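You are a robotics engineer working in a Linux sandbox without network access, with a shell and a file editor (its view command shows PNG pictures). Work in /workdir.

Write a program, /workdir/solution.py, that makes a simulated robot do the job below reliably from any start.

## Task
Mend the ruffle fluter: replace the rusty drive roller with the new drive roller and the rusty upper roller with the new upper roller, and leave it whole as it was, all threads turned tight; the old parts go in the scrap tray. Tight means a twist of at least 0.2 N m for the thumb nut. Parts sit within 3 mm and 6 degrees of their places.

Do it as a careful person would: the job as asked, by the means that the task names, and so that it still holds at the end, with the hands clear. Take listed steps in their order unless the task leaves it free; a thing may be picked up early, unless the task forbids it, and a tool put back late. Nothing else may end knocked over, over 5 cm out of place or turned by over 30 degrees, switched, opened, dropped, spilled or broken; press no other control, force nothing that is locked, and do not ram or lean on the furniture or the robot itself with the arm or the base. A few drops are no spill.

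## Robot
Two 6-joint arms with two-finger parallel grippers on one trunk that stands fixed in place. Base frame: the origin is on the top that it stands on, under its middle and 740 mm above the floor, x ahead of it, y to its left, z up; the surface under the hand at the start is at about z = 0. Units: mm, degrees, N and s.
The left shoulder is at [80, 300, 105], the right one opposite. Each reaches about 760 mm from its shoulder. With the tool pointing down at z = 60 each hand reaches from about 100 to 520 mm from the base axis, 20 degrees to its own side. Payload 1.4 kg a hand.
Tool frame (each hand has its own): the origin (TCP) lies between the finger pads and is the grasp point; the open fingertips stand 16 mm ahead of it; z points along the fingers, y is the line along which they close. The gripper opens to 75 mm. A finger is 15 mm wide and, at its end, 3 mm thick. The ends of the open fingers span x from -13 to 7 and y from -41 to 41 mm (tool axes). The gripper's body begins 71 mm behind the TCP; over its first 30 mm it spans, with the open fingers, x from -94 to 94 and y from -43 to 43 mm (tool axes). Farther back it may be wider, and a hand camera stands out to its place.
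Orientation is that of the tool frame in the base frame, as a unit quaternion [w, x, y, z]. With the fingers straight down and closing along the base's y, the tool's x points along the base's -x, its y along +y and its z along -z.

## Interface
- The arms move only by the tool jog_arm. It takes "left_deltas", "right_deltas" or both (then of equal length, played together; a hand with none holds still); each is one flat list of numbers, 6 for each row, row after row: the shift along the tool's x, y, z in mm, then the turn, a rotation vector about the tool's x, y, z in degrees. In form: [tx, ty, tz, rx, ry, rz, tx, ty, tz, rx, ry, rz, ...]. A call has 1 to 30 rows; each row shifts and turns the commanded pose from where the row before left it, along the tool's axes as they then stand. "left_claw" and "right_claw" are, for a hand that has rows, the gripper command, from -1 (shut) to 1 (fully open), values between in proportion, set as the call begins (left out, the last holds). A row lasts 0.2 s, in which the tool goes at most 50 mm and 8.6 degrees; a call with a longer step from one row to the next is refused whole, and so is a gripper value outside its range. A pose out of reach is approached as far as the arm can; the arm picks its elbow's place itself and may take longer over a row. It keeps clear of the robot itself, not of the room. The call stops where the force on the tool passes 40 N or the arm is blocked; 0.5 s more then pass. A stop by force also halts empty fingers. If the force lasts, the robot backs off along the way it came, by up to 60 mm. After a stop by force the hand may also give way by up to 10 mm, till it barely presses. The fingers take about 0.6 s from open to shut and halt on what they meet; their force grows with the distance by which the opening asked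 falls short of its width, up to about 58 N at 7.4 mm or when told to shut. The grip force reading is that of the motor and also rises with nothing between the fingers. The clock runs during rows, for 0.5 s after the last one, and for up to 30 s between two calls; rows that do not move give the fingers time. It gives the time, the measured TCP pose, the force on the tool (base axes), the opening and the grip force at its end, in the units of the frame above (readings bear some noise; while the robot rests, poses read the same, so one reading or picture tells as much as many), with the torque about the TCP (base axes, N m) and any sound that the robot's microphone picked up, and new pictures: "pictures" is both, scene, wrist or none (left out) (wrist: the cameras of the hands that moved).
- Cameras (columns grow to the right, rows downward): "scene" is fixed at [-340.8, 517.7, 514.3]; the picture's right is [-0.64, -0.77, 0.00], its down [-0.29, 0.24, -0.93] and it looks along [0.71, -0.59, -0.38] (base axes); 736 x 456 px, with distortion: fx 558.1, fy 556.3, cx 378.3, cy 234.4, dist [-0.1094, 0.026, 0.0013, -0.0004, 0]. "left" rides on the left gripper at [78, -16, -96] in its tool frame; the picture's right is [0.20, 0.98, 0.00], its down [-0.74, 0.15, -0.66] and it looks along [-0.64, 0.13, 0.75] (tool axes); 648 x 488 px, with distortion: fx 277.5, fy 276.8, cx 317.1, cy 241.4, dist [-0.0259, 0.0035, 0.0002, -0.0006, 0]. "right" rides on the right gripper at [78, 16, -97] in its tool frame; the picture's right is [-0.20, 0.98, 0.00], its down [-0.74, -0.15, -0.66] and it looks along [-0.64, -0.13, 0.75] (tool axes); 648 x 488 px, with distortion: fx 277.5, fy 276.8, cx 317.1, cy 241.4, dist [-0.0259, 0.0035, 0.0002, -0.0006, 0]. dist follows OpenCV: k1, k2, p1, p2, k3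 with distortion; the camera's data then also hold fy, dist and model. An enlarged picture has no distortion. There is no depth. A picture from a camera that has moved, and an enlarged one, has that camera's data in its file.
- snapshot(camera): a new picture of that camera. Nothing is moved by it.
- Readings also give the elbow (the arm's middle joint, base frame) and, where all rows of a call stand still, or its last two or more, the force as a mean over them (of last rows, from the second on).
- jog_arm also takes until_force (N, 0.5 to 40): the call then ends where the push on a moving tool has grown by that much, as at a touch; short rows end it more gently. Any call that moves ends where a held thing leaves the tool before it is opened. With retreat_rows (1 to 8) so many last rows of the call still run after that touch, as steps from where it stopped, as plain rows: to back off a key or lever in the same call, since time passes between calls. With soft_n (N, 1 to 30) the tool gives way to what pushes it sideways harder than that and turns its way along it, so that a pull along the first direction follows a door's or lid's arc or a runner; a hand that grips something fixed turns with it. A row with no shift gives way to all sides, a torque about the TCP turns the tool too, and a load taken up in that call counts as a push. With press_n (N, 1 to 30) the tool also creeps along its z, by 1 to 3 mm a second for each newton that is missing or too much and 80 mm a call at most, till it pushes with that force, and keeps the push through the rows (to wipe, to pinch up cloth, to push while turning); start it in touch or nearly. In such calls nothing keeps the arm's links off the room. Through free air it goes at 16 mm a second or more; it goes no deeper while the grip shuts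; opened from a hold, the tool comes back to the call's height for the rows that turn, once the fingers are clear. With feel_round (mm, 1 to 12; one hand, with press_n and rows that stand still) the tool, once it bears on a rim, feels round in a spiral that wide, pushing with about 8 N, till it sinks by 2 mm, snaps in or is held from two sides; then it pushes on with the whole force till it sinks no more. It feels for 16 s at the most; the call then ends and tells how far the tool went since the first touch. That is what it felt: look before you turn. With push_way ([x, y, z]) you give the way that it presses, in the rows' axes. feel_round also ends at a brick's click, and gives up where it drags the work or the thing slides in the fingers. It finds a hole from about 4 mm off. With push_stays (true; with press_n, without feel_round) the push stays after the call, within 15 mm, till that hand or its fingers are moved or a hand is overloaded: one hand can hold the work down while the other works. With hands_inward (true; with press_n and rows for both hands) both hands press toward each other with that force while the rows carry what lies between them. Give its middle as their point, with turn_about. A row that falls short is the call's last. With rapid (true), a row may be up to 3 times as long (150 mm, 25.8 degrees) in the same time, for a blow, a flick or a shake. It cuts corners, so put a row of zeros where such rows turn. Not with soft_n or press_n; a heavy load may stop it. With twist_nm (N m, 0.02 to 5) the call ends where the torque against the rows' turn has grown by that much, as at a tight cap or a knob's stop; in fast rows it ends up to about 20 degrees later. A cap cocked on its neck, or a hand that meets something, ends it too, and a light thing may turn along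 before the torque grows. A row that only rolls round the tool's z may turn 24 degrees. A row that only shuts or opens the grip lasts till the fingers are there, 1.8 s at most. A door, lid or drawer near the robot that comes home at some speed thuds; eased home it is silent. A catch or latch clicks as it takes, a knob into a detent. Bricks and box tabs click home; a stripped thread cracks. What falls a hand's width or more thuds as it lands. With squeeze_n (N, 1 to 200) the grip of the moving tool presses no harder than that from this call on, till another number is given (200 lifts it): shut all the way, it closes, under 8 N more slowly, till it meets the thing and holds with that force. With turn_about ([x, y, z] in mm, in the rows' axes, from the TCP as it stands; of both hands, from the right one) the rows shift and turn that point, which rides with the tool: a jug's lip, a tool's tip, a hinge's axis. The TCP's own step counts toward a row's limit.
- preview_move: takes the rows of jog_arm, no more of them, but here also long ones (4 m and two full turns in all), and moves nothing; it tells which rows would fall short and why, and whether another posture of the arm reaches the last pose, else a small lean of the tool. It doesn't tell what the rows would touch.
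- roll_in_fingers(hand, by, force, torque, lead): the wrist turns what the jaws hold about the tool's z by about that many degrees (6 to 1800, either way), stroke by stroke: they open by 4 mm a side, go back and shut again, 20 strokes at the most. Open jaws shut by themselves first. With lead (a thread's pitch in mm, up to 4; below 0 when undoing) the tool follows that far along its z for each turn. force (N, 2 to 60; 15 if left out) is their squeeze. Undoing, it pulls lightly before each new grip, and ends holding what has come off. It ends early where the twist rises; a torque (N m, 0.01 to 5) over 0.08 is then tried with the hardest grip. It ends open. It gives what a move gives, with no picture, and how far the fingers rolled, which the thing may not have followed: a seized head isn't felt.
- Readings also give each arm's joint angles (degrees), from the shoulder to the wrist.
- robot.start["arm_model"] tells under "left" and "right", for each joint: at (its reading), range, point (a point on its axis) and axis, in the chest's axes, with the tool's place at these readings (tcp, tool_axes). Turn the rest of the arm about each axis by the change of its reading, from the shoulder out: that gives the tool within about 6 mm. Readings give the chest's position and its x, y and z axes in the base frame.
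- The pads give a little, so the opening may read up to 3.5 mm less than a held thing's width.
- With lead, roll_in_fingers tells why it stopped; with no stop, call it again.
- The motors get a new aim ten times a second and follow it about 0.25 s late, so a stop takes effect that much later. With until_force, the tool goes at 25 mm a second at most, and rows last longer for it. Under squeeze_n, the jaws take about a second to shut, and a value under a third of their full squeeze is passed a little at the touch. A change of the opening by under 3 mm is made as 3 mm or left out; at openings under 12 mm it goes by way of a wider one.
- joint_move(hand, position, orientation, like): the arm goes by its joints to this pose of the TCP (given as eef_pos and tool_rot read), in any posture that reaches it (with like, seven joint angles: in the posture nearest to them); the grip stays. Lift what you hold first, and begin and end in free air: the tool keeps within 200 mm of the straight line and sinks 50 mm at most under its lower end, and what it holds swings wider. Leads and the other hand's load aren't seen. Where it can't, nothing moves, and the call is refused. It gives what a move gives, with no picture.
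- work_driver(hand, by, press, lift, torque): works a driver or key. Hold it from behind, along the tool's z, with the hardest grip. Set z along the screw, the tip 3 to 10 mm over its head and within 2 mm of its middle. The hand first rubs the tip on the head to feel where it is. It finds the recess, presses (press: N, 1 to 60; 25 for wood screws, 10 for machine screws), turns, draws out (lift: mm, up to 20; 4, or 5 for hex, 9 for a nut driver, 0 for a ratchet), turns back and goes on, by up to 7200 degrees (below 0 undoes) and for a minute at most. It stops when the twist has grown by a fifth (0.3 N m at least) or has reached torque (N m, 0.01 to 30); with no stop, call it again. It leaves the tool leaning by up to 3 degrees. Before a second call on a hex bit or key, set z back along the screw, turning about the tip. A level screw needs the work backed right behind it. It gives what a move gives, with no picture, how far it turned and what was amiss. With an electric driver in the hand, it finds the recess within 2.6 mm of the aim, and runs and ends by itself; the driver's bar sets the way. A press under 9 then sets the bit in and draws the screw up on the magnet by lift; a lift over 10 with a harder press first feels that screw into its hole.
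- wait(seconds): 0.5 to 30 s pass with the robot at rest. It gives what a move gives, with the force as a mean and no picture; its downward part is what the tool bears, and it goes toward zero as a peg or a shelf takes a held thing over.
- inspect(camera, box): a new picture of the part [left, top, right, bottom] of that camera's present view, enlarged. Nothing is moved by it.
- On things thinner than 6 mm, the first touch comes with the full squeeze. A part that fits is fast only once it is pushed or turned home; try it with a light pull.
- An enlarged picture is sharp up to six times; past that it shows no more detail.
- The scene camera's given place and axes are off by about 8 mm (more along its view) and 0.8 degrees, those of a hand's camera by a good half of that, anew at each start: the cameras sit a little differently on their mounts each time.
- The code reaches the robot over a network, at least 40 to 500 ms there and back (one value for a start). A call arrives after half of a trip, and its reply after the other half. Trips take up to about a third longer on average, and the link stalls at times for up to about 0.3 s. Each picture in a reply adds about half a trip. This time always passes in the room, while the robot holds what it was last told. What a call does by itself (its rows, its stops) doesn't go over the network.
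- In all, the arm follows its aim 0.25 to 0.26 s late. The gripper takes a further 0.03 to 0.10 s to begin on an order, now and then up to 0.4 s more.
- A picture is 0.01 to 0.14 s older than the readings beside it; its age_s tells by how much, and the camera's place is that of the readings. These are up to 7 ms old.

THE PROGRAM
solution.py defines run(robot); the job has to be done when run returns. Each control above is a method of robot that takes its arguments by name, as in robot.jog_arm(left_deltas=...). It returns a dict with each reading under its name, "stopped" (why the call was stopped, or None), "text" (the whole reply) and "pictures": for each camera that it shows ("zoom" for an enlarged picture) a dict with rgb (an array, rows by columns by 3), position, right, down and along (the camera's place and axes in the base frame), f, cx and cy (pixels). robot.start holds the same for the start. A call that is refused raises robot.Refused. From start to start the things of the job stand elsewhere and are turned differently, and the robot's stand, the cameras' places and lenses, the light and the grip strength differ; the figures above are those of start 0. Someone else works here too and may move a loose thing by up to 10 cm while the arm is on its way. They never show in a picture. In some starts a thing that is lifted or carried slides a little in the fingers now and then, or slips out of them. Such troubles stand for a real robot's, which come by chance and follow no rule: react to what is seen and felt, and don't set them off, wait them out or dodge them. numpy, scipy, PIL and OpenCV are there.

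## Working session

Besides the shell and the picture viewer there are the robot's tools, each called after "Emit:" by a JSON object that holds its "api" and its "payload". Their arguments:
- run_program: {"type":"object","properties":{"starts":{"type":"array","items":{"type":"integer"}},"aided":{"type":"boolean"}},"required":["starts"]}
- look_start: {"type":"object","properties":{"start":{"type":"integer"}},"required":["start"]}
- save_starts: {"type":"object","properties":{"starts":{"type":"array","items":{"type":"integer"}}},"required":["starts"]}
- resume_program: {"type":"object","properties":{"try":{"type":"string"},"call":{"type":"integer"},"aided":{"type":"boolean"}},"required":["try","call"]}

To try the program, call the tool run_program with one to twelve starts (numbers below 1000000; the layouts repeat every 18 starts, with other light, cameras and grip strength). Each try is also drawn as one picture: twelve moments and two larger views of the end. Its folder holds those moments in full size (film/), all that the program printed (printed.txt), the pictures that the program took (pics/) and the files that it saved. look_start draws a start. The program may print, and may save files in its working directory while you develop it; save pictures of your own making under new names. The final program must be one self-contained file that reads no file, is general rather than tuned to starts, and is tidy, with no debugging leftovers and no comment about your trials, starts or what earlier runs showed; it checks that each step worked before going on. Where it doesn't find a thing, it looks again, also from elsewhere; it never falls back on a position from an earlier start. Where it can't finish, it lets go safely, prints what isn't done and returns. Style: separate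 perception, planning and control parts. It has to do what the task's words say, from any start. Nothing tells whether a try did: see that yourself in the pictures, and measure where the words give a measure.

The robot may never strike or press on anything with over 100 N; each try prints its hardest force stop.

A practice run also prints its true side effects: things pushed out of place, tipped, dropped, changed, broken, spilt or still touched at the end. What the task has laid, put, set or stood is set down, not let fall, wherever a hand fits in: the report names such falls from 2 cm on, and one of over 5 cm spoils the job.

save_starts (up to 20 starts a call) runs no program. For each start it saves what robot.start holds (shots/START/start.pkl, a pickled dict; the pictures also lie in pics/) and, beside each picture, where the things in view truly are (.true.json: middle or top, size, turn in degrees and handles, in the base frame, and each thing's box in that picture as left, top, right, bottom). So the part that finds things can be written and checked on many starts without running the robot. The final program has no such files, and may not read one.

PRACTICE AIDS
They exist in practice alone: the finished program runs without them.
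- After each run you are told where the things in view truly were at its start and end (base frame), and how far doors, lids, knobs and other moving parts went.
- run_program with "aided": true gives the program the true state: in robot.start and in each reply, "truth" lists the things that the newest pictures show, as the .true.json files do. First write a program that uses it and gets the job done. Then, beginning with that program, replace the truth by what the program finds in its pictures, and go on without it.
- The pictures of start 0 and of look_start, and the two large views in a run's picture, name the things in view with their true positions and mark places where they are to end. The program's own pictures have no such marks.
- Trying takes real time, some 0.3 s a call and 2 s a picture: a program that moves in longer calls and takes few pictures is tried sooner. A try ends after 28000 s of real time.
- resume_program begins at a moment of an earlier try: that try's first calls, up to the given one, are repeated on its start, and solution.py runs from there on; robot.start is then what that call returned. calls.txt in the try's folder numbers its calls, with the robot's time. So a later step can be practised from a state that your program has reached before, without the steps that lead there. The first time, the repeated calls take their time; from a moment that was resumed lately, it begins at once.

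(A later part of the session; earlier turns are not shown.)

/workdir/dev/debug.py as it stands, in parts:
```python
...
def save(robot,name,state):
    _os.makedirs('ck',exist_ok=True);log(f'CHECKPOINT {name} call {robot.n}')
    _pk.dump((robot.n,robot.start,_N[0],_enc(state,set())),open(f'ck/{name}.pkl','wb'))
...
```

Emit:
{"api": "run_program", "payload": {"starts": [124,125,126,127,128,129,130,131,132,133,134,135], "aided": false}}

```text
start 124: the program ran to its end; ended at 1411 s after 670 calls; force stops 0; side effects: none; picture: runs/047_start124/film.png
truly, at the start (base frame, mm): new drive roller middle [243.0, 156.0, 35.0], turned -145.0 degrees; new upper roller middle [302.0, 210.0, 35.0], turned -145.0 degrees; fluter yoke middle [260.0, -100.0, 101.0], turned -90.0 degrees; thumb nut middle [239.0, -26.0, 112.0], turned -90.0 degrees; thumb nut middle [281.0, -174.0, 112.0], turned -90.0 degrees; rusty drive roller middle [260.0, -110.0, 52.0], turned 179.0 degrees; rusty upper roller middle [260.0, -100.0, 80.0], turned -177.0 degrees; scrap tray top [260.0, -390.0, 4.0], turned -90.0 degrees; roller cradle middle [269.0, 187.0, 19.0], turned -55.0 degrees; scrap tray middle [260.0, -390.0, 15.0], turned -90.0 degrees; fabric remnant middle [295.0, 510.0, 15.0], turned -88.0 degrees; fabric remnant middle [575.0, 510.0, 15.0], turned -91.0 degrees; leaflet middle [538.0, 2.0, 133.0], turned -87.0 degrees; fabric remnant middle [295.0, -710.0, 15.0], turned -93.0 degrees
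truly, at the end (base frame, mm): new drive roller middle [260.0, -110.0, 52.0], turned -180.0 degrees; new upper roller middle [260.0, -99.0, 80.0], turned -180.0 degrees; fluter yoke middle [260.0, -100.0, 101.0], turned -90.0 degrees; rusty drive roller middle [227.0, -383.0, 22.0], turned -28.0 degrees; rusty upper roller middle [290.0, -397.0, 18.0], turned 164.0 degrees; scrap tray top [260.0, -390.0, 4.0], turned -90.0 degrees; scrap tray middle [260.0, -390.0, 15.0], turned -90.0 degrees; fabric remnant middle [295.0, 510.0, 15.0], turned -88.0 degrees; roller cradle middle [269.0, 188.0, 19.0], turned -55.0 degrees; notions box middle [30.0, 572.0, 60.0], turned 0.0 degrees; fabric remnant middle [295.0, -710.0, 15.0], turned -93.0 degrees; fabric remnant middle [575.0, 510.0, 15.0], turned -91.0 degrees
The fluter is mended and the rusty rollers are in the scrap tray.

start 125: the program ran to its end; ended at 1131 s after 611 calls; force stops 0; side effects: none; picture: runs/047_start125/film.png
truly, at the start (base frame, mm): new drive roller middle [310.0, 225.0, 35.0], turned -169.0 degrees; new upper roller middle [386.0, 250.0, 35.0], turned -169.0 degrees; fluter yoke middle [310.0, 0.0, 101.0], turned -90.0 degrees; thumb nut middle [289.0, 74.0, 112.0], turned -90.0 degrees; rusty drive roller middle [310.0, -10.0, 52.0], turned 179.0 degrees; rusty upper roller middle [310.0, 0.0, 80.0], turned -177.0 degrees; scrap tray top [310.0, -290.0, 4.0], turned -90.0 degrees; roller cradle middle [346.0, 242.0, 19.0], turned -79.0 degrees; scrap tray middle [310.0, -290.0, 15.0], turned -90.0 degrees; leaflet middle [586.0, 23.0, 133.0], turned -85.0 degrees; fabric remnant middle [345.0, 610.0, 15.0], turned -88.0 degrees; fabric remnant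 middle [345.0, -610.0, 15.0], turned -93.0 degrees; fabric remnant middle [625.0, 610.0, 15.0], turned -91.0 degrees; fabric remnant middle [625.0, -610.0, 15.0], turned -87.0 degrees
truly, at the end (base frame, mm): new drive roller middle [310.0, -9.0, 52.0], turned -180.0 degrees; new upper roller middle [310.0, 1.0, 80.0], turned -180.0 degrees; fluter yoke middle [310.0, -1.0, 101.0], turned -90.0 degrees; thumb nut middle [289.0, 74.0, 112.0], turned -117.0 degrees; thumb nut middle [331.0, -74.0, 112.0], turned -123.0 degrees; rusty drive roller middle [271.0, -282.0, 22.0], turned -24.0 degrees; rusty upper roller middle [339.0, -297.0, 18.0], turned -15.0 degrees; scrap tray top [310.0, -290.0, 4.0], turned -90.0 degrees; scrap tray middle [310.0, -290.0, 15.0], turned -90.0 degrees; roller cradle middle [345.0, 242.0, 19.0], turned -79.0 degrees; fabric remnant middle [345.0, 610.0, 15.0], turned -88.0 degrees; fabric remnant middle [345.0, -610.0, 15.0], turned -93.0 degrees; notions box middle [80.0, 672.0, 60.0], turned 0.0 degrees; notions box middle [80.0, -672.0, 60.0], turned -180.0 degrees; fabric remnant middle [625.0, 610.0, 15.0], turned -91.0 degrees; fabric remnant middle [625.0, -610.0, 15.0], turned -87.0 degrees
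The fluter is mended and the rusty rollers are in the scrap tray.

start 126: the program ran to its end; ended at 1142 s after 667 calls; force stops 0; side effects: none; picture: runs/047_start126/film.png
truly, at the start (base frame, mm): new drive roller middle [200.0, 175.0, 35.0], turned 168.0 degrees; new upper roller middle [280.0, 168.0, 35.0], turned 168.0 degrees; fluter yoke middle [310.0, -100.0, 101.0], turned -90.0 degrees; thumb nut middle [289.0, -26.0, 112.0], turned -90.0 degrees; thumb nut middle [331.0, -174.0, 112.0], turned -90.0 degrees; rusty drive roller middle [310.0, -110.0, 52.0], turned 179.0 degrees; rusty upper roller middle [310.0, -100.0, 80.0], turned -177.0 degrees; scrap tray top [310.0, -390.0, 4.0], turned -90.0 degrees; scrap tray middle [310.0, -390.0, 15.0], turned -90.0 degrees; roller cradle middle [240.0, 177.0, 19.0], turned -102.0 degrees; fabric remnant middle [345.0, 510.0, 15.0], turned -88.0 degrees; leaflet middle [579.0, -70.0, 133.0], turned -83.0 degrees; fabric remnant middle [625.0, 510.0, 15.0], turned -91.0 degrees; notions box middle [80.0, 572.0, 60.0], turned 0.0 degrees; fabric remnant middle [345.0, -710.0, 15.0], turned -93.0 degrees
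truly, at the end (base frame, mm): new drive roller middle [310.0, -110.0, 52.0], turned -180.0 degrees; new upper roller middle [310.0, -99.0, 80.0], turned -180.0 degrees; fluter yoke middle [309.0, -100.0, 101.0], turned -90.0 degrees; thumb nut middle [289.0, -26.0, 112.0], turned -123.0 degrees; thumb nut middle [331.0, -174.0, 112.0], turned -125.0 degrees; rusty drive roller middle [275.0, -381.0, 22.0], turned -26.0 degrees; rusty upper roller middle [342.0, -397.0, 18.0], turned 165.0 degrees; scrap tray top [311.0, -390.0, 4.0], turned -90.0 degrees; scrap tray middle [311.0, -390.0, 15.0], turned -90.0 degrees; fabric remnant middle [345.0, 510.0, 15.0], turned -88.0 degrees; notions box middle [80.0, 572.0, 60.0], turned 0.0 degrees; roller cradle middle [238.0, 177.0, 19.0], turned -102.0 degrees; fabric remnant middle [345.0, -710.0, 15.0], turned -93.0 degrees; fabric remnant middle [625.0, 510.0, 15.0], turned -91.0 degrees; notions box middle [80.0, -772.0, 60.0], turned -180.0 degrees; leaflet middle [579.0, -70.0, 133.0], turned -83.0 degrees
The fluter is mended and the rusty rollers are in the scrap tray.

start 127: the program ran to its end; ended at 1350 s after 684 calls; force stops 0; side effects: none; picture: runs/047_start127/film.png
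truly, at the start (base frame, mm): new drive roller middle [252.0, 243.0, 35.0], turned 174.0 degrees; new upper roller middle [332.0, 245.0, 35.0], turned 174.0 degrees; fluter yoke middle [310.0, -50.0, 101.0], turned -90.0 degrees; thumb nut middle [289.0, 24.0, 112.0], turned -90.0 degrees; thumb nut middle [331.0, -124.0, 112.0], turned -90.0 degrees; rusty drive roller middle [310.0, -60.0, 52.0], turned 179.0 degrees; rusty upper roller middle [310.0, -50.0, 80.0], turned -177.0 degrees; scrap tray top [310.0, -340.0, 4.0], turned -90.0 degrees; scrap tray middle [310.0, -340.0, 15.0], turned -90.0 degrees; roller cradle middle [292.0, 249.0, 19.0], turned -96.0 degrees; fabric remnant middle [345.0, 560.0, 15.0], turned -88.0 degrees; leaflet middle [611.0, -85.0, 133.0], turned -101.0 degrees; fabric remnant middle [625.0, 560.0, 15.0], turned -91.0 degrees; fabric remnant middle [345.0, -660.0, 15.0], turned -93.0 degrees; fabric remnant middle [625.0, -660.0, 15.0], turned -87.0 degrees
truly, at the end (base frame, mm): new drive roller middle [310.0, -59.0, 52.0], turned 180.0 degrees; new upper roller middle [310.0, -50.0, 80.0], turned -180.0 degrees; fluter yoke middle [310.0, -50.0, 101.0], turned -90.0 degrees; thumb nut middle [289.0, 24.0, 112.0], turned -179.0 degrees; thumb nut middle [331.0, -124.0, 112.0], turned -126.0 degrees; rusty drive roller middle [277.0, -334.0, 22.0], turned -27.0 degrees; rusty upper roller middle [344.0, -350.0, 18.0], turned 165.0 degrees; scrap tray top [310.0, -340.0, 4.0], turned -90.0 degrees; scrap tray middle [310.0, -340.0, 15.0], turned -90.0 degrees; roller cradle middle [291.0, 249.0, 19.0], turned -96.0 degrees; fabric remnant middle [345.0, 560.0, 15.0], turned -88.0 degrees; notions box middle [80.0, 622.0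, 60.0], turned 0.0 degrees; fabric remnant middle [345.0, -660.0, 15.0], turned -93.0 degrees; notions box middle [80.0, -722.0, 60.0], turned -180.0 degrees; fabric remnant middle [625.0, 560.0, 15.0], turned -91.0 degrees
The fluter is mended and the rusty rollers are in the scrap tray.

start 128: the program ran to its end; ended at 1264 s after 681 calls; force stops 0; side effects: none; picture: runs/047_start128/film.png
truly, at the start (base frame, mm): new drive roller middle [268.0, 170.0, 35.0], turned -175.0 degrees; new upper roller middle [346.0, 187.0, 35.0], turned -175.0 degrees; fluter yoke middle [310.0, -100.0, 101.0], turned -90.0 degrees; thumb nut middle [331.0, -174.0, 112.0], turned -90.0 degrees; rusty drive roller middle [310.0, -110.0, 52.0], turned 179.0 degrees; rusty upper roller middle [310.0, -100.0, 80.0], turned -177.0 degrees; scrap tray top [310.0, -390.0, 4.0], turned -90.0 degrees; scrap tray middle [310.0, -390.0, 15.0], turned -90.0 degrees; roller cradle middle [306.0, 184.0, 19.0], turned -85.0 degrees; leaflet middle [593.0, -181.0, 133.0], turned -97.0 degrees; fabric remnant middle [345.0, 510.0, 15.0], turned -88.0 degrees; fabric remnant middle [625.0, 510.0, 15.0], turned -91.0 degrees; notions box middle [80.0, 572.0, 60.0], turned 0.0 degrees; fabric remnant middle [345.0, -710.0, 15.0], turned -93.0 degrees
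truly, at the end (base frame, mm): new drive roller middle [310.0, -111.0, 52.0], turned 180.0 degrees; new upper roller middle [310.0, -99.0, 80.0], turned -180.0 degrees; fluter yoke middle [310.0, -101.0, 101.0], turned -90.0 degrees; thumb nut middle [289.0, -26.0, 112.0], turned 177.0 degrees; thumb nut middle [331.0, -174.0, 112.0], turned -121.0 degrees; rusty drive roller middle [278.0, -382.0, 22.0], turned -33.0 degrees; rusty upper roller middle [343.0, -398.0, 18.0], turned 165.0 degrees; scrap tray top [310.0, -390.0, 4.0], turned -90.0 degrees; scrap tray middle [310.0, -390.0, 15.0], turned -90.0 degrees; fabric remnant middle [345.0, 510.0, 15.0], turned -88.0 degrees; roller cradle middle [304.0, 184.0, 19.0], turned -85.0 degrees; notions box middle [80.0, 572.0, 60.0], turned 0.0 degrees; fabric remnant middle [345.0, -710.0, 15.0], turned -93.0 degrees; leaflet middle [593.0, -181.0, 133.0], turned -97.0 degrees; fabric remnant middle [625.0, 510.0, 15.0], turned -91.0 degrees; notions box middle [80.0, -772.0, 60.0], turned -180.0 degrees
The fluter is mended and the rusty rollers are in the scrap tray.

start 129: the program ran to its end; ended at 1455 s after 768 calls; force stops 0; side effects: none; picture: runs/047_start129/film.png
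truly, at the start (base frame, mm): new drive roller middle [210.0, 189.0, 35.0], turned 174.0 degrees; new upper roller middle [290.0, 191.0, 35.0], turned 174.0 degrees; fluter yoke middle [310.0, -50.0, 101.0], turned -90.0 degrees; thumb nut middle [289.0, 24.0, 112.0], turned -90.0 degrees; thumb nut middle [331.0, -124.0, 112.0], turned -90.0 degrees; rusty drive roller middle [310.0, -60.0, 52.0], turned 179.0 degrees; rusty upper roller middle [310.0, -50.0, 80.0], turned -177.0 degrees; scrap tray top [310.0, -340.0, 4.0], turned -90.0 degrees; scrap tray middle [310.0, -340.0, 15.0], turned -90.0 degrees; roller cradle middle [250.0, 195.0, 19.0], turned -96.0 degrees; leaflet middle [507.0, 79.0, 133.0], turned -89.0 degrees; fabric remnant middle [345.0, 560.0, 15.0], turned -88.0 degrees; fabric remnant middle [625.0, 560.0, 15.0], turned -91.0 degrees; fabric remnant middle [345.0, -660.0, 15.0], turned -93.0 degrees; fabric remnant middle [625.0, -660.0, 15.0], turned -87.0 degrees
truly, at the end (base frame, mm): new drive roller middle [310.0, -59.0, 52.0], turned -180.0 degrees; new upper roller middle [310.0, -49.0, 80.0], turned 180.0 degrees; fluter yoke middle [309.0, -50.0, 101.0], turned -90.0 degrees; thumb nut middle [289.0, 24.0, 112.0], turned -119.0 degrees; thumb nut middle [331.0, -124.0, 112.0], turned -118.0 degrees; rusty drive roller middle [285.0, -335.0, 22.0], turned 177.0 degrees; rusty upper roller middle [343.0, -350.0, 18.0], turned 165.0 degrees; scrap tray top [310.0, -340.0, 4.0], turned -90.0 degrees; scrap tray middle [310.0, -340.0, 15.0], turned -90.0 degrees; fabric remnant middle [345.0, 560.0, 15.0], turned -88.0 degrees; roller cradle middle [249.0, 195.0, 19.0], turned -96.0 degrees; fabric remnant middle [345.0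, -660.0, 15.0], turned -93.0 degrees; notions box middle [80.0, 622.0, 60.0], turned 0.0 degrees; notions box middle [80.0, -722.0, 60.0], turned -180.0 degrees; leaflet middle [507.0, 79.0, 133.0], turned -89.0 degrees; fabric remnant middle [625.0, 560.0, 15.0], turned -91.0 degrees
The fluter is mended and the rusty rollers are in the scrap tray.

start 130: the program ran to its end; ended at 1238 s after 775 calls; force stops 0; side effects: none; picture: runs/047_start130/film.png
truly, at the start (base frame, mm): new drive roller middle [353.0, 344.0, 35.0], turned 171.0 degrees; new upper roller middle [434.0, 341.0, 35.0], turned 171.0 degrees; fluter yoke middle [310.0, 50.0, 101.0], turned -90.0 degrees; thumb nut middle [289.0, 124.0, 112.0], turned -90.0 degrees; thumb nut middle [331.0, -24.0, 112.0], turned -90.0 degrees; rusty drive roller middle [310.0, 40.0, 52.0], turned 179.0 degrees; rusty upper roller middle [310.0, 50.0, 80.0], turned -177.0 degrees; scrap tray top [310.0, -240.0, 4.0], turned -90.0 degrees; roller cradle middle [393.0, 348.0, 19.0], turned -99.0 degrees; scrap tray middle [310.0, -240.0, 15.0], turned -90.0 degrees; fabric remnant middle [345.0, -560.0, 15.0], turned -93.0 degrees; leaflet middle [616.0, -63.0, 133.0], turned -83.0 degrees; fabric remnant middle [625.0, -560.0, 15.0], turned -87.0 degrees; fabric remnant middle [345.0, 660.0, 15.0], turned -88.0 degrees; fabric remnant middle [625.0, 660.0, 15.0], turned -91.0 degrees
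truly, at the end (base frame, mm): new drive roller middle [310.0, 39.0, 52.0], turned 180.0 degrees; new upper roller middle [310.0, 49.0, 80.0], turned 0.0 degrees; fluter yoke middle [311.0, 49.0, 101.0], turned -90.0 degrees; thumb nut middle [289.0, 124.0, 112.0], turned -124.0 degrees; thumb nut middle [331.0, -24.0, 112.0], turned 159.0 degrees; rusty drive roller middle [282.0, -233.0, 22.0], turned 177.0 degrees; rusty upper roller middle [344.0, -249.0, 18.0], turned 165.0 degrees; scrap tray top [310.0, -240.0, 4.0], turned -90.0 degrees; roller cradle middle [392.0, 348.0, 19.0], turned -99.0 degrees; scrap tray middle [310.0, -240.0, 15.0], turned -90.0 degrees; fabric remnant middle [345.0, -560.0, 15.0], turned -93.0 degrees; notions box middle [80.0, -622.0, 60.0], turned -180.0 degrees; fabric remnant middle [345.0, 660.0, 15.0], turned -88.0 degrees; notions box middle [80.0, 722.0, 60.0], turned 0.0 degrees; fabric remnant middle [625.0, -560.0, 15.0], turned -87.0 degrees
The fluter is mended and the rusty rollers are in the scrap tray.

start 131: the program ran to its end; ended at 1186 s after 673 calls; force stops 0; side effects: none; picture: runs/047_start131/film.png
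truly, at the start (base frame, mm): new drive roller middle [223.0, 221.0, 35.0], turned -145.0 degrees; new upper roller middle [284.0, 274.0, 35.0], turned -145.0 degrees; fluter yoke middle [260.0, -50.0, 101.0], turned -90.0 degrees; thumb nut middle [239.0, 24.0, 112.0], turned -90.0 degrees; thumb nut middle [281.0, -124.0, 112.0], turned -90.0 degrees; rusty drive roller middle [260.0, -60.0, 52.0], turned 179.0 degrees; rusty upper roller middle [260.0, -50.0, 80.0], turned -177.0 degrees; scrap tray top [260.0, -340.0, 4.0], turned -90.0 degrees; roller cradle middle [250.0, 251.0, 19.0], turned -55.0 degrees; scrap tray middle [260.0, -340.0, 15.0], turned -90.0 degrees; fabric remnant middle [295.0, 560.0, 15.0], turned -88.0 degrees; leaflet middle [573.0, -31.0, 133.0], turned -104.0 degrees; fabric remnant middle [575.0, 560.0, 15.0], turned -91.0 degrees; fabric remnant middle [295.0, -660.0, 15.0], turned -93.0 degrees; fabric remnant middle [575.0, -660.0, 15.0], turned -87.0 degrees
truly, at the end (base frame, mm): new drive roller middle [260.0, -59.0, 52.0], turned -180.0 degrees; new upper roller middle [260.0, -49.0, 80.0], turned 180.0 degrees; fluter yoke middle [259.0, -51.0, 101.0], turned -90.0 degrees; thumb nut middle [239.0, 24.0, 112.0], turned -69.0 degrees; thumb nut middle [281.0, -124.0, 112.0], turned -120.0 degrees; rusty drive roller middle [225.0, -336.0, 22.0], turned -25.0 degrees; rusty upper roller middle [289.0, -354.0, 18.0], turned -15.0 degrees; scrap tray top [260.0, -340.0, 4.0], turned -90.0 degrees; scrap tray middle [260.0, -340.0, 15.0], turned -90.0 degrees; roller cradle middle [249.0, 251.0, 19.0], turned -56.0 degrees; fabric remnant middle [295.0, 560.0, 15.0], turned -88.0 degrees; fabric remnant middle [295.0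, -660.0, 15.0], turned -93.0 degrees; notions box middle [30.0, 622.0, 60.0], turned 0.0 degrees; fabric remnant middle [575.0, 560.0, 15.0], turned -91.0 degrees; notions box middle [30.0, -722.0, 60.0], turned -180.0 degrees; fabric remnant middle [575.0, -660.0, 15.0], turned -87.0 degrees
The fluter is mended and the rusty rollers are in the scrap tray.

start 132: the program ran to its end; ended at 1117 s after 648 calls; force stops 0; side effects: none; picture: runs/047_start132/film.png
truly, at the start (base frame, mm): new drive roller middle [290.0, 249.0, 35.0], turned -167.0 degrees; new upper roller middle [366.0, 277.0, 35.0], turned -167.0 degrees; fluter yoke middle [310.0, 0.0, 101.0], turned -90.0 degrees; thumb nut middle [289.0, 74.0, 112.0], turned -90.0 degrees; rusty drive roller middle [310.0, -10.0, 52.0], turned 179.0 degrees; rusty upper roller middle [310.0, 0.0, 80.0], turned -177.0 degrees; scrap tray top [310.0, -290.0, 4.0], turned -90.0 degrees; roller cradle middle [326.0, 268.0, 19.0], turned -77.0 degrees; scrap tray middle [310.0, -290.0, 15.0], turned -90.0 degrees; leaflet middle [559.0, 47.0, 133.0], turned -95.0 degrees; fabric remnant middle [345.0, 610.0, 15.0], turned -88.0 degrees; fabric remnant middle [345.0, -610.0, 15.0], turned -93.0 degrees; fabric remnant middle [625.0, 610.0, 15.0], turned -91.0 degrees; fabric remnant middle [625.0, -610.0, 15.0], turned -87.0 degrees
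truly, at the end (base frame, mm): new drive roller middle [310.0, -9.0, 52.0], turned -180.0 degrees; new upper roller middle [310.0, 1.0, 80.0], turned 180.0 degrees; fluter yoke middle [310.0, -1.0, 101.0], turned -90.0 degrees; thumb nut middle [289.0, 74.0, 112.0], turned -122.0 degrees; thumb nut middle [331.0, -74.0, 112.0], turned -123.0 degrees; rusty drive roller middle [284.0, -286.0, 22.0], turned 175.0 degrees; rusty upper roller middle [341.0, -302.0, 18.0], turned 165.0 degrees; scrap tray top [310.0, -290.0, 4.0], turned -90.0 degrees; scrap tray middle [310.0, -290.0, 15.0], turned -90.0 degrees; roller cradle middle [326.0, 268.0, 19.0], turned -77.0 degrees; fabric remnant middle [345.0, -610.0, 15.0], turned -93.0 degrees; fabric remnant middle [345.0, 610.0, 15.0], turned -88.0 degrees; notions box middle [80.0, 672.0, 60.0], turned 0.0 degrees; notions box middle [80.0, -672.0, 60.0], turned -180.0 degrees; fabric remnant middle [625.0, -610.0, 15.0], turned -87.0 degrees; fabric remnant middle [625.0, 610.0, 15.0], turned -91.0 degrees
The fluter is mended and the rusty rollers are in the scrap tray.

start 133: the program ran to its end; ended at 1106 s after 622 calls; force stops 0; side effects: none; picture: runs/047_start133/film.png
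truly, at the start (base frame, mm): new drive roller middle [225.0, 270.0, 35.0], turned -145.0 degrees; new upper roller middle [285.0, 324.0, 35.0], turned -145.0 degrees; fluter yoke middle [260.0, 0.0, 101.0], turned -90.0 degrees; thumb nut middle [239.0, 74.0, 112.0], turned -90.0 degrees; thumb nut middle [281.0, -74.0, 112.0], turned -90.0 degrees; rusty drive roller middle [260.0, -10.0, 52.0], turned 179.0 degrees; rusty upper roller middle [260.0, 0.0, 80.0], turned -177.0 degrees; scrap tray top [260.0, -290.0, 4.0], turned -90.0 degrees; roller cradle middle [252.0, 300.0, 19.0], turned -55.0 degrees; scrap tray middle [260.0, -290.0, 15.0], turned -90.0 degrees; leaflet middle [539.0, 108.0, 133.0], turned -91.0 degrees; fabric remnant middle [295.0, 610.0, 15.0], turned -88.0 degrees; fabric remnant middle [295.0, -610.0, 15.0], turned -93.0 degrees; fabric remnant middle [575.0, -610.0, 15.0], turned -87.0 degrees; fabric remnant middle [575.0, 610.0, 15.0], turned -91.0 degrees
truly, at the end (base frame, mm): new drive roller middle [260.0, -9.0, 52.0], turned -180.0 degrees; new upper roller middle [260.0, 1.0, 80.0], turned -180.0 degrees; fluter yoke middle [259.0, 0.0, 101.0], turned -90.0 degrees; thumb nut middle [239.0, 74.0, 112.0], turned -116.0 degrees; thumb nut middle [281.0, -74.0, 112.0], turned -107.0 degrees; rusty drive roller middle [226.0, -285.0, 22.0], turned -27.0 degrees; rusty upper roller middle [291.0, -301.0, 18.0], turned 165.0 degrees; scrap tray top [260.0, -290.0, 4.0], turned -90.0 degrees; roller cradle middle [251.0, 301.0, 19.0], turned -56.0 degrees; scrap tray middle [260.0, -290.0, 15.0], turned -90.0 degrees; fabric remnant middle [295.0, -610.0, 15.0], turned -93.0 degrees; fabric remnant middle [295.0, 610.0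, 15.0], turned -88.0 degrees; notions box middle [30.0, 672.0, 60.0], turned 0.0 degrees; notions box middle [30.0, -672.0, 60.0], turned -180.0 degrees; fabric remnant middle [575.0, -610.0, 15.0], turned -87.0 degrees; leaflet middle [539.0, 108.0, 133.0], turned -91.0 degrees
The fluter is mended and the rusty rollers are in the scrap tray.

start 134: the program ran to its end; ended at 1159 s after 734 calls; force stops 0; side effects: none; picture: runs/047_start134/film.png
truly, at the start (base frame, mm): new drive roller middle [246.0, 302.0, 35.0], turned 168.0 degrees; new upper roller middle [327.0, 294.0, 35.0], turned 168.0 degrees; fluter yoke middle [310.0, 0.0, 101.0], turned -90.0 degrees; thumb nut middle [289.0, 74.0, 112.0], turned -90.0 degrees; thumb nut middle [331.0, -74.0, 112.0], turned -90.0 degrees; rusty drive roller middle [310.0, -10.0, 52.0], turned 179.0 degrees; rusty upper roller middle [310.0, 0.0, 80.0], turned -177.0 degrees; scrap tray top [310.0, -290.0, 4.0], turned -90.0 degrees; scrap tray middle [310.0, -290.0, 15.0], turned -90.0 degrees; roller cradle middle [287.0, 303.0, 19.0], turned -102.0 degrees; leaflet middle [591.0, -121.0, 133.0], turned -103.0 degrees; fabric remnant middle [345.0, 610.0, 15.0], turned -88.0 degrees; fabric remnant middle [345.0, -610.0, 15.0], turned -93.0 degrees; fabric remnant middle [625.0, 610.0, 15.0], turned -91.0 degrees; fabric remnant middle [625.0, -610.0, 15.0], turned -87.0 degrees
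truly, at the end (base frame, mm): new drive roller middle [310.0, -9.0, 52.0], turned -180.0 degrees; new upper roller middle [310.0, 1.0, 80.0], turned 0.0 degrees; fluter yoke middle [310.0, 0.0, 101.0], turned -90.0 degrees; thumb nut middle [289.0, 74.0, 112.0], turned -46.0 degrees; thumb nut middle [331.0, -74.0, 112.0], turned 169.0 degrees; rusty drive roller middle [272.0, -284.0, 22.0], turned -36.0 degrees; rusty upper roller middle [338.0, -299.0, 18.0], turned -15.0 degrees; scrap tray top [310.0, -290.0, 4.0], turned -90.0 degrees; roller cradle middle [286.0, 303.0, 19.0], turned -102.0 degrees; scrap tray middle [310.0, -290.0, 15.0], turned -90.0 degrees; fabric remnant middle [345.0, -610.0, 15.0], turned -93.0 degrees; fabric remnant middle [345.0, 610.0, 15.0], turned -88.0 degrees; notions box middle [80.0, 672.0, 60.0], turned 0.0 degrees; notions box middle [80.0, -672.0, 60.0], turned -180.0 degrees; leaflet middle [591.0, -121.0, 133.0], turned -103.0 degrees
The fluter is mended and the rusty rollers are in the scrap tray.

start 135: the program ran to its end; ended at 1800 s after 856 calls; force stops 0; side effects: none; picture: runs/047_start135/film.png
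truly, at the start (base frame, mm): new drive roller middle [205.0, 201.0, 35.0], turned -156.0 degrees; new upper roller middle [274.0, 242.0, 35.0], turned -156.0 degrees; fluter yoke middle [310.0, 0.0, 101.0], turned -90.0 degrees; thumb nut middle [289.0, 74.0, 112.0], turned -90.0 degrees; thumb nut middle [331.0, -74.0, 112.0], turned -90.0 degrees; rusty drive roller middle [310.0, -10.0, 52.0], turned 179.0 degrees; rusty upper roller middle [310.0, 0.0, 80.0], turned -177.0 degrees; scrap tray top [310.0, -290.0, 4.0], turned -90.0 degrees; scrap tray middle [310.0, -290.0, 15.0], turned -90.0 degrees; roller cradle middle [237.0, 226.0, 19.0], turned -66.0 degrees; leaflet middle [567.0, 99.0, 133.0], turned -79.0 degrees; fabric remnant middle [345.0, 610.0, 15.0], turned -88.0 degrees; fabric remnant middle [345.0, -610.0, 15.0], turned -93.0 degrees; fabric remnant middle [625.0, 610.0, 15.0], turned -91.0 degrees; fabric remnant middle [625.0, -610.0, 15.0], turned -87.0 degrees
truly, at the end (base frame, mm): new drive roller middle [310.0, -10.0, 52.0], turned 180.0 degrees; new upper roller middle [310.0, 1.0, 80.0], turned 180.0 degrees; fluter yoke middle [311.0, 0.0, 101.0], turned -90.0 degrees; thumb nut middle [289.0, 74.0, 112.0], turned 122.0 degrees; thumb nut middle [331.0, -74.0, 112.0], turned -125.0 degrees; rusty drive roller middle [279.0, -285.0, 22.0], turned 179.0 degrees; rusty upper roller middle [341.0, -302.0, 18.0], turned 165.0 degrees; scrap tray top [310.0, -290.0, 4.0], turned -90.0 degrees; scrap tray middle [310.0, -290.0, 15.0], turned -90.0 degrees; roller cradle middle [237.0, 226.0, 19.0], turned -66.0 degrees; fabric remnant middle [345.0, 610.0, 15.0], turned -88.0 degrees; fabric remnant middle [345.0, -610.0, 15.0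], turned -93.0 degrees; notions box middle [80.0, -672.0, 60.0], turned -180.0 degrees; notions box middle [80.0, 672.0, 60.0], turned 0.0 degrees; leaflet middle [567.0, 99.0, 133.0], turned -79.0 degrees; fabric remnant middle [625.0, 610.0, 15.0], turned -91.0 degrees
The fluter is mended and the rusty rollers are in the scrap tray.
```

```bash
cd /workdir; ls runs | tail -20; ls runs/047_start124; ls runs/047_start124/film; cat runs/047_start124/printed.txt | tail -30; cmp solution.py final_v1.py && echo same
```

```text
036_start111
037_start100
038_start108
041_start108
042_start108
043_start108
044_start100
045_start100
047_start124
047_start125
047_start126
047_start127
047_start128
047_start129
047_start130
047_start131
047_start132
047_start133
047_start134
047_start135
calls.txt
film
film.png
pics
printed.txt
solution.py
00_0s.png
01_36s.png
02_84s.png
03_143s.png
04_207s.png
05_355s.png
06_489s.png
07_745s.png
08_877s.png
09_1030s.png
10_1272s.png
11_1411s.png
The fluter is mended and the rusty rollers are in the scrap tray.
same
```

```bash
cd /workdir; for d in runs/047_start*; do echo "== $d"; cat $d/printed.txt | cut -c1-200 | head -20; grep -c "" $d/calls.txt; done; head -20 runs/047_start124/calls.txt | cut -c1-250
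```

```text
== runs/047_start124
The fluter is mended and the rusty rollers are in the scrap tray.
670
== runs/047_start125
The fluter is mended and the rusty rollers are in the scrap tray.
611
== runs/047_start126
The fluter is mended and the rusty rollers are in the scrap tray.
667
== runs/047_start127
The fluter is mended and the rusty rollers are in the scrap tray.
684
== runs/047_start128
The fluter is mended and the rusty rollers are in the scrap tray.
681
== runs/047_start129
The fluter is mended and the rusty rollers are in the scrap tray.
768
== runs/047_start130
The fluter is mended and the rusty rollers are in the scrap tray.
775
== runs/047_start131
The fluter is mended and the rusty rollers are in the scrap tray.
673
== runs/047_start132
The fluter is mended and the rusty rollers are in the scrap tray.
648
== runs/047_start133
The fluter is mended and the rusty rollers are in the scrap tray.
622
== runs/047_start134
The fluter is mended and the rusty rollers are in the scrap tray.
734
== runs/047_start135
The fluter is mended and the rusty rollers are in the scrap tray.
856
1 0.3 s inspect
2 3.7 s jog_arm
3 4.1 s inspect
4 7.5 s jog_arm
5 12.3 s jog_arm
6 12.7 s snapshot
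7 17.6 s jog_arm
8 18.1 s snapshot
9 23.0 s jog_arm
10 23.4 s snapshot
11 30.4 s jog_arm
12 35.3 s jog_arm
13 35.8 s snapshot
14 41.0 s jog_arm
15 41.5 s snapshot
16 45.9 s jog_arm
17 46.4 s snapshot
18 48.6 s jog_arm
19 53.8 s jog_arm
20 54.3 s snapshot
```

View /workdir/runs/047_start124/film.png

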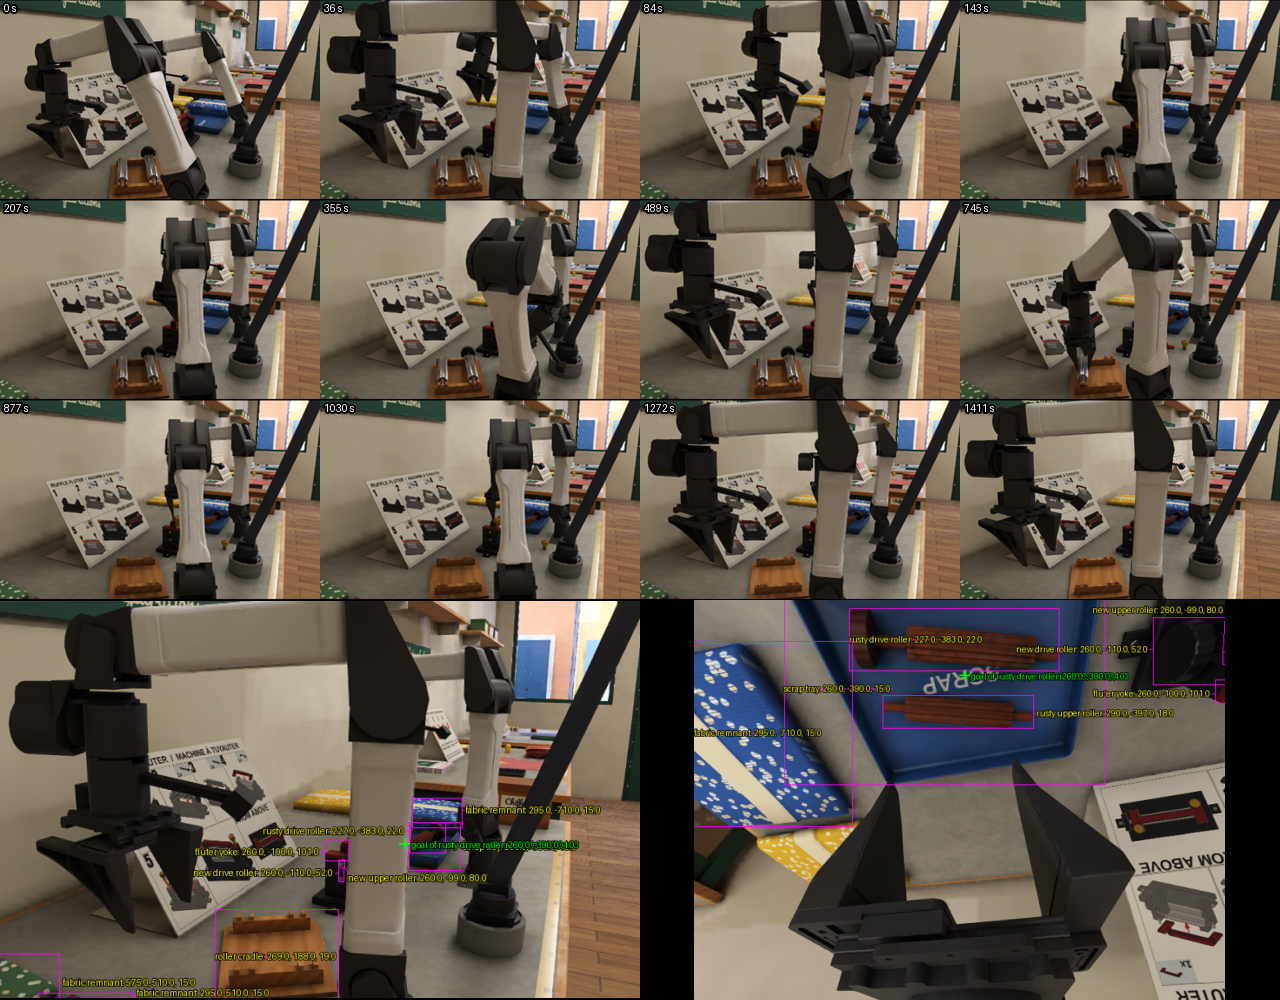

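```bash
cd /workdir; ls runs/047_start124/pics | tail -20; for d in runs/047_start*; do echo "== $d"; awk '{ $1="";$2="";$3=""; print }' $d/calls.txt | sort | uniq -c | sort -rn | head -12; done | cut -c1-160 | head -80
```

```text
710_right.json
710_right.png
711_zoom.json
711_zoom.png
712_zoom.json
712_zoom.png
713_zoom.json
713_zoom.png
714_zoom.json
714_zoom.png
715_zoom.json
715_zoom.png
719_left.json
719_left.png
723_right.json
723_right.png
724_zoom.json
724_zoom.png
725_zoom.json
725_zoom.png
== runs/047_start124
    489    jog_arm
     98    inspect
     53    snapshot
     30    wait
== runs/047_start125
    438    jog_arm
    101    inspect
     54    snapshot
     18    wait
== runs/047_start126
    471    jog_arm
    113    inspect
     59    snapshot
     24    wait
== runs/047_start127
    496    jog_arm
    105    inspect
     56    snapshot
     27    wait
== runs/047_start128
    505    jog_arm
    105    inspect
     56    snapshot
     15    wait
== runs/047_start129
    554    jog_arm
    129    inspect
     61    snapshot
     24    wait
== runs/047_start130
    576    jog_arm
    107    inspect
     60    snapshot
     32    wait
== runs/047_start131
    490    jog_arm
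    103    inspect
     56    snapshot
     24    wait
== runs/047_start132
    481    jog_arm
     96    inspect
     53    snapshot
     18    wait
== runs/047_start133
    460    jog_arm
     97    inspect
     53    snapshot
     12    wait
== runs/047_start134
    544    jog_arm
    106    inspect
     57    snapshot
     27    wait
== runs/047_start135
    617    jog_arm
    146    inspect
     67    snapshot
     26    wait
```

```bash
cd /workdir; ls runs/047_start124/pics/*.png | tail -14; python3 - <<'E'
from PIL import Image
import glob
fs=sorted(glob.glob('runs/047_start124/pics/*.png'))[-9:]
W=Image.new('RGB',(3*486,3*366))
for i,f in enumerate(fs):
    W.paste(Image.open(f).convert('RGB').resize((486,366)),((i%3)*486,(i//3)*366))
W.save('/tmp/last124.png')
E
```

```text
runs/047_start124/pics/702_zoom.png
runs/047_start124/pics/703_zoom.png
runs/047_start124/pics/706_right.png
runs/047_start124/pics/707_zoom.png
runs/047_start124/pics/710_right.png
runs/047_start124/pics/711_zoom.png
runs/047_start124/pics/712_zoom.png
runs/047_start124/pics/713_zoom.png
runs/047_start124/pics/714_zoom.png
runs/047_start124/pics/715_zoom.png
runs/047_start124/pics/719_left.png
runs/047_start124/pics/723_right.png
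runs/047_start124/pics/724_zoom.png
runs/047_start124/pics/725_zoom.png
```

View /tmp/last124.png

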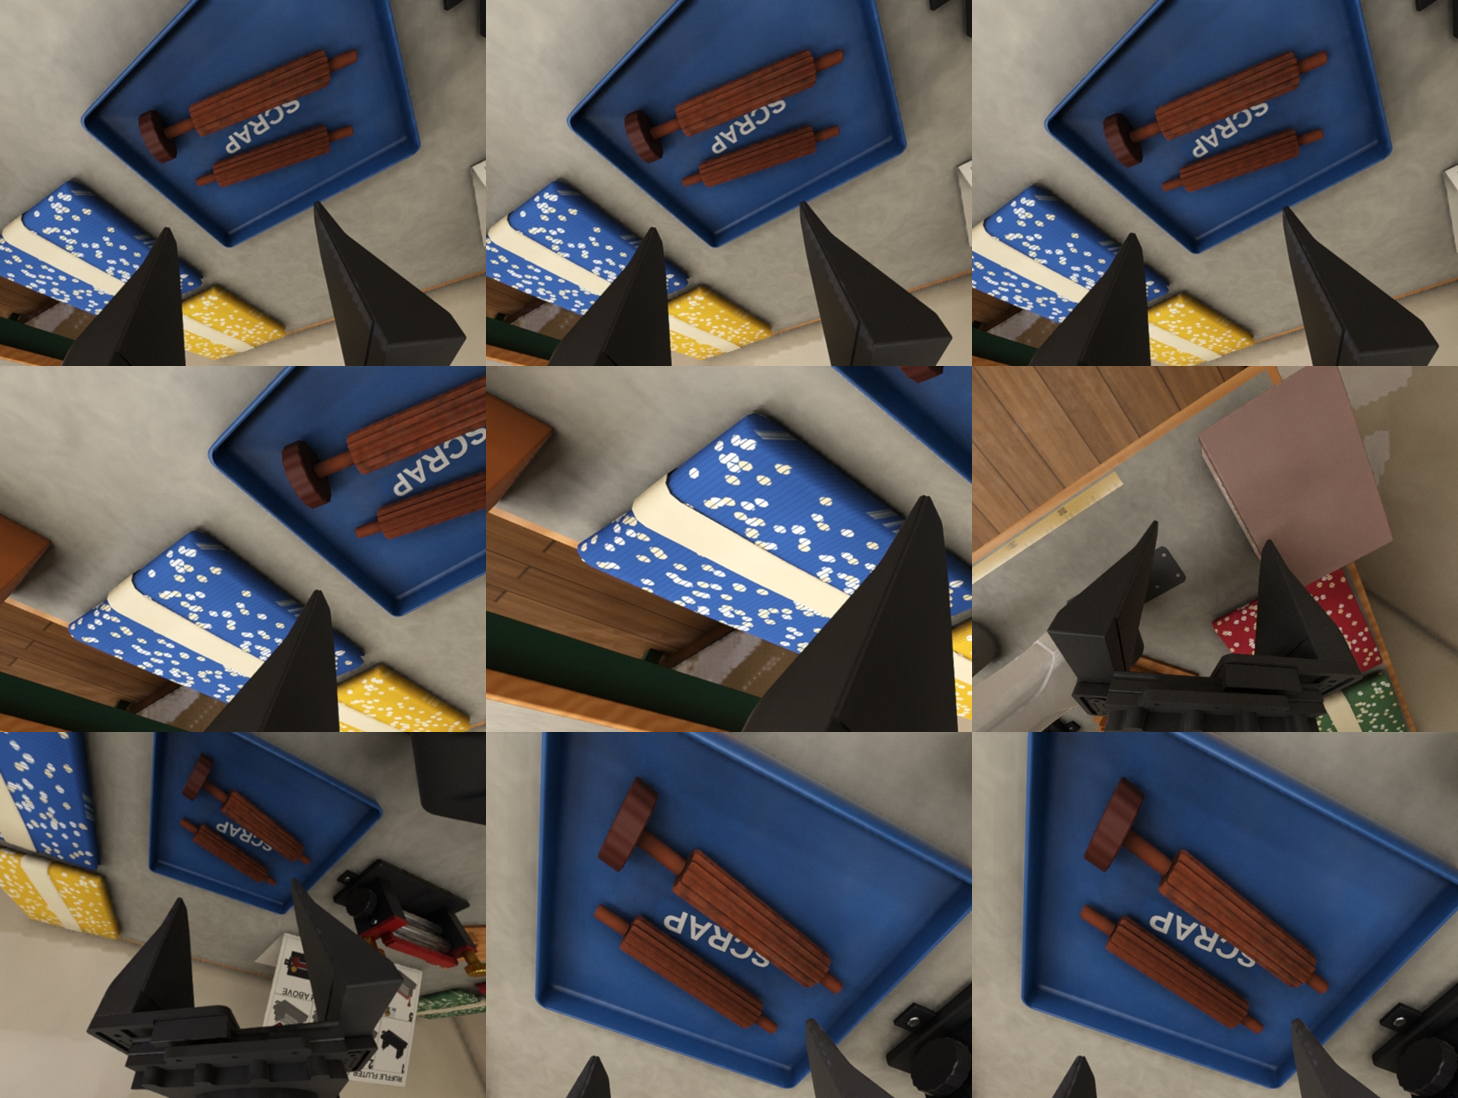

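```bash
cd /workdir; ls runs/047_start124/pics/*.png | tail -24 | head -14; python3 - <<'E'
from PIL import Image
import glob
fs=sorted(glob.glob('runs/047_start124/pics/*.png'))[-18:-12]
print(fs)
W=Image.new('RGB',(3*486,2*366))
for i,f in enumerate(fs):
    W.paste(Image.open(f).convert('RGB').resize((486,366)),((i%3)*486,(i//3)*366))
W.save('/tmp/last124b.png')
E
cat runs/047_start124/pics/699*.json 2>/dev/null | head -30; ls runs/047_start124/pics/*.json | tail -22 | head -5
```

```text
runs/047_start124/pics/641_right.png
runs/047_start124/pics/642_zoom.png
runs/047_start124/pics/653_right.png
runs/047_start124/pics/654_zoom.png
runs/047_start124/pics/694_right.png
runs/047_start124/pics/695_zoom.png
runs/047_start124/pics/698_right.png
runs/047_start124/pics/699_zoom.png
runs/047_start124/pics/700_zoom.png
runs/047_start124/pics/701_zoom.png
runs/047_start124/pics/702_zoom.png
runs/047_start124/pics/703_zoom.png
runs/047_start124/pics/706_right.png
runs/047_start124/pics/707_zoom.png
['runs/047_start124/pics/698_right.png', 'runs/047_start124/pics/699_zoom.png', 'runs/047_start124/pics/700_zoom.png', 'runs/047_start124/pics/701_zoom.png', 'runs/047_start124/pics/702_zoom.png', 'runs/047_start124/pics/703_zoom.png']
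{"position": [146.3, -339.4, 273.6], "right": [0.6204, 0.7839, 0.0261], "down": [0.5054, -0.4251, 0.7509], "along": [0.5997, -0.4527, -0.6599], "f": 366.9, "cx": 319.1, "cy": 331.8, "age_s": 0.043}runs/047_start124/pics/653_right.json
runs/047_start124/pics/654_zoom.json
runs/047_start124/pics/694_right.json
runs/047_start124/pics/695_zoom.json
runs/047_start124/pics/698_right.json
```

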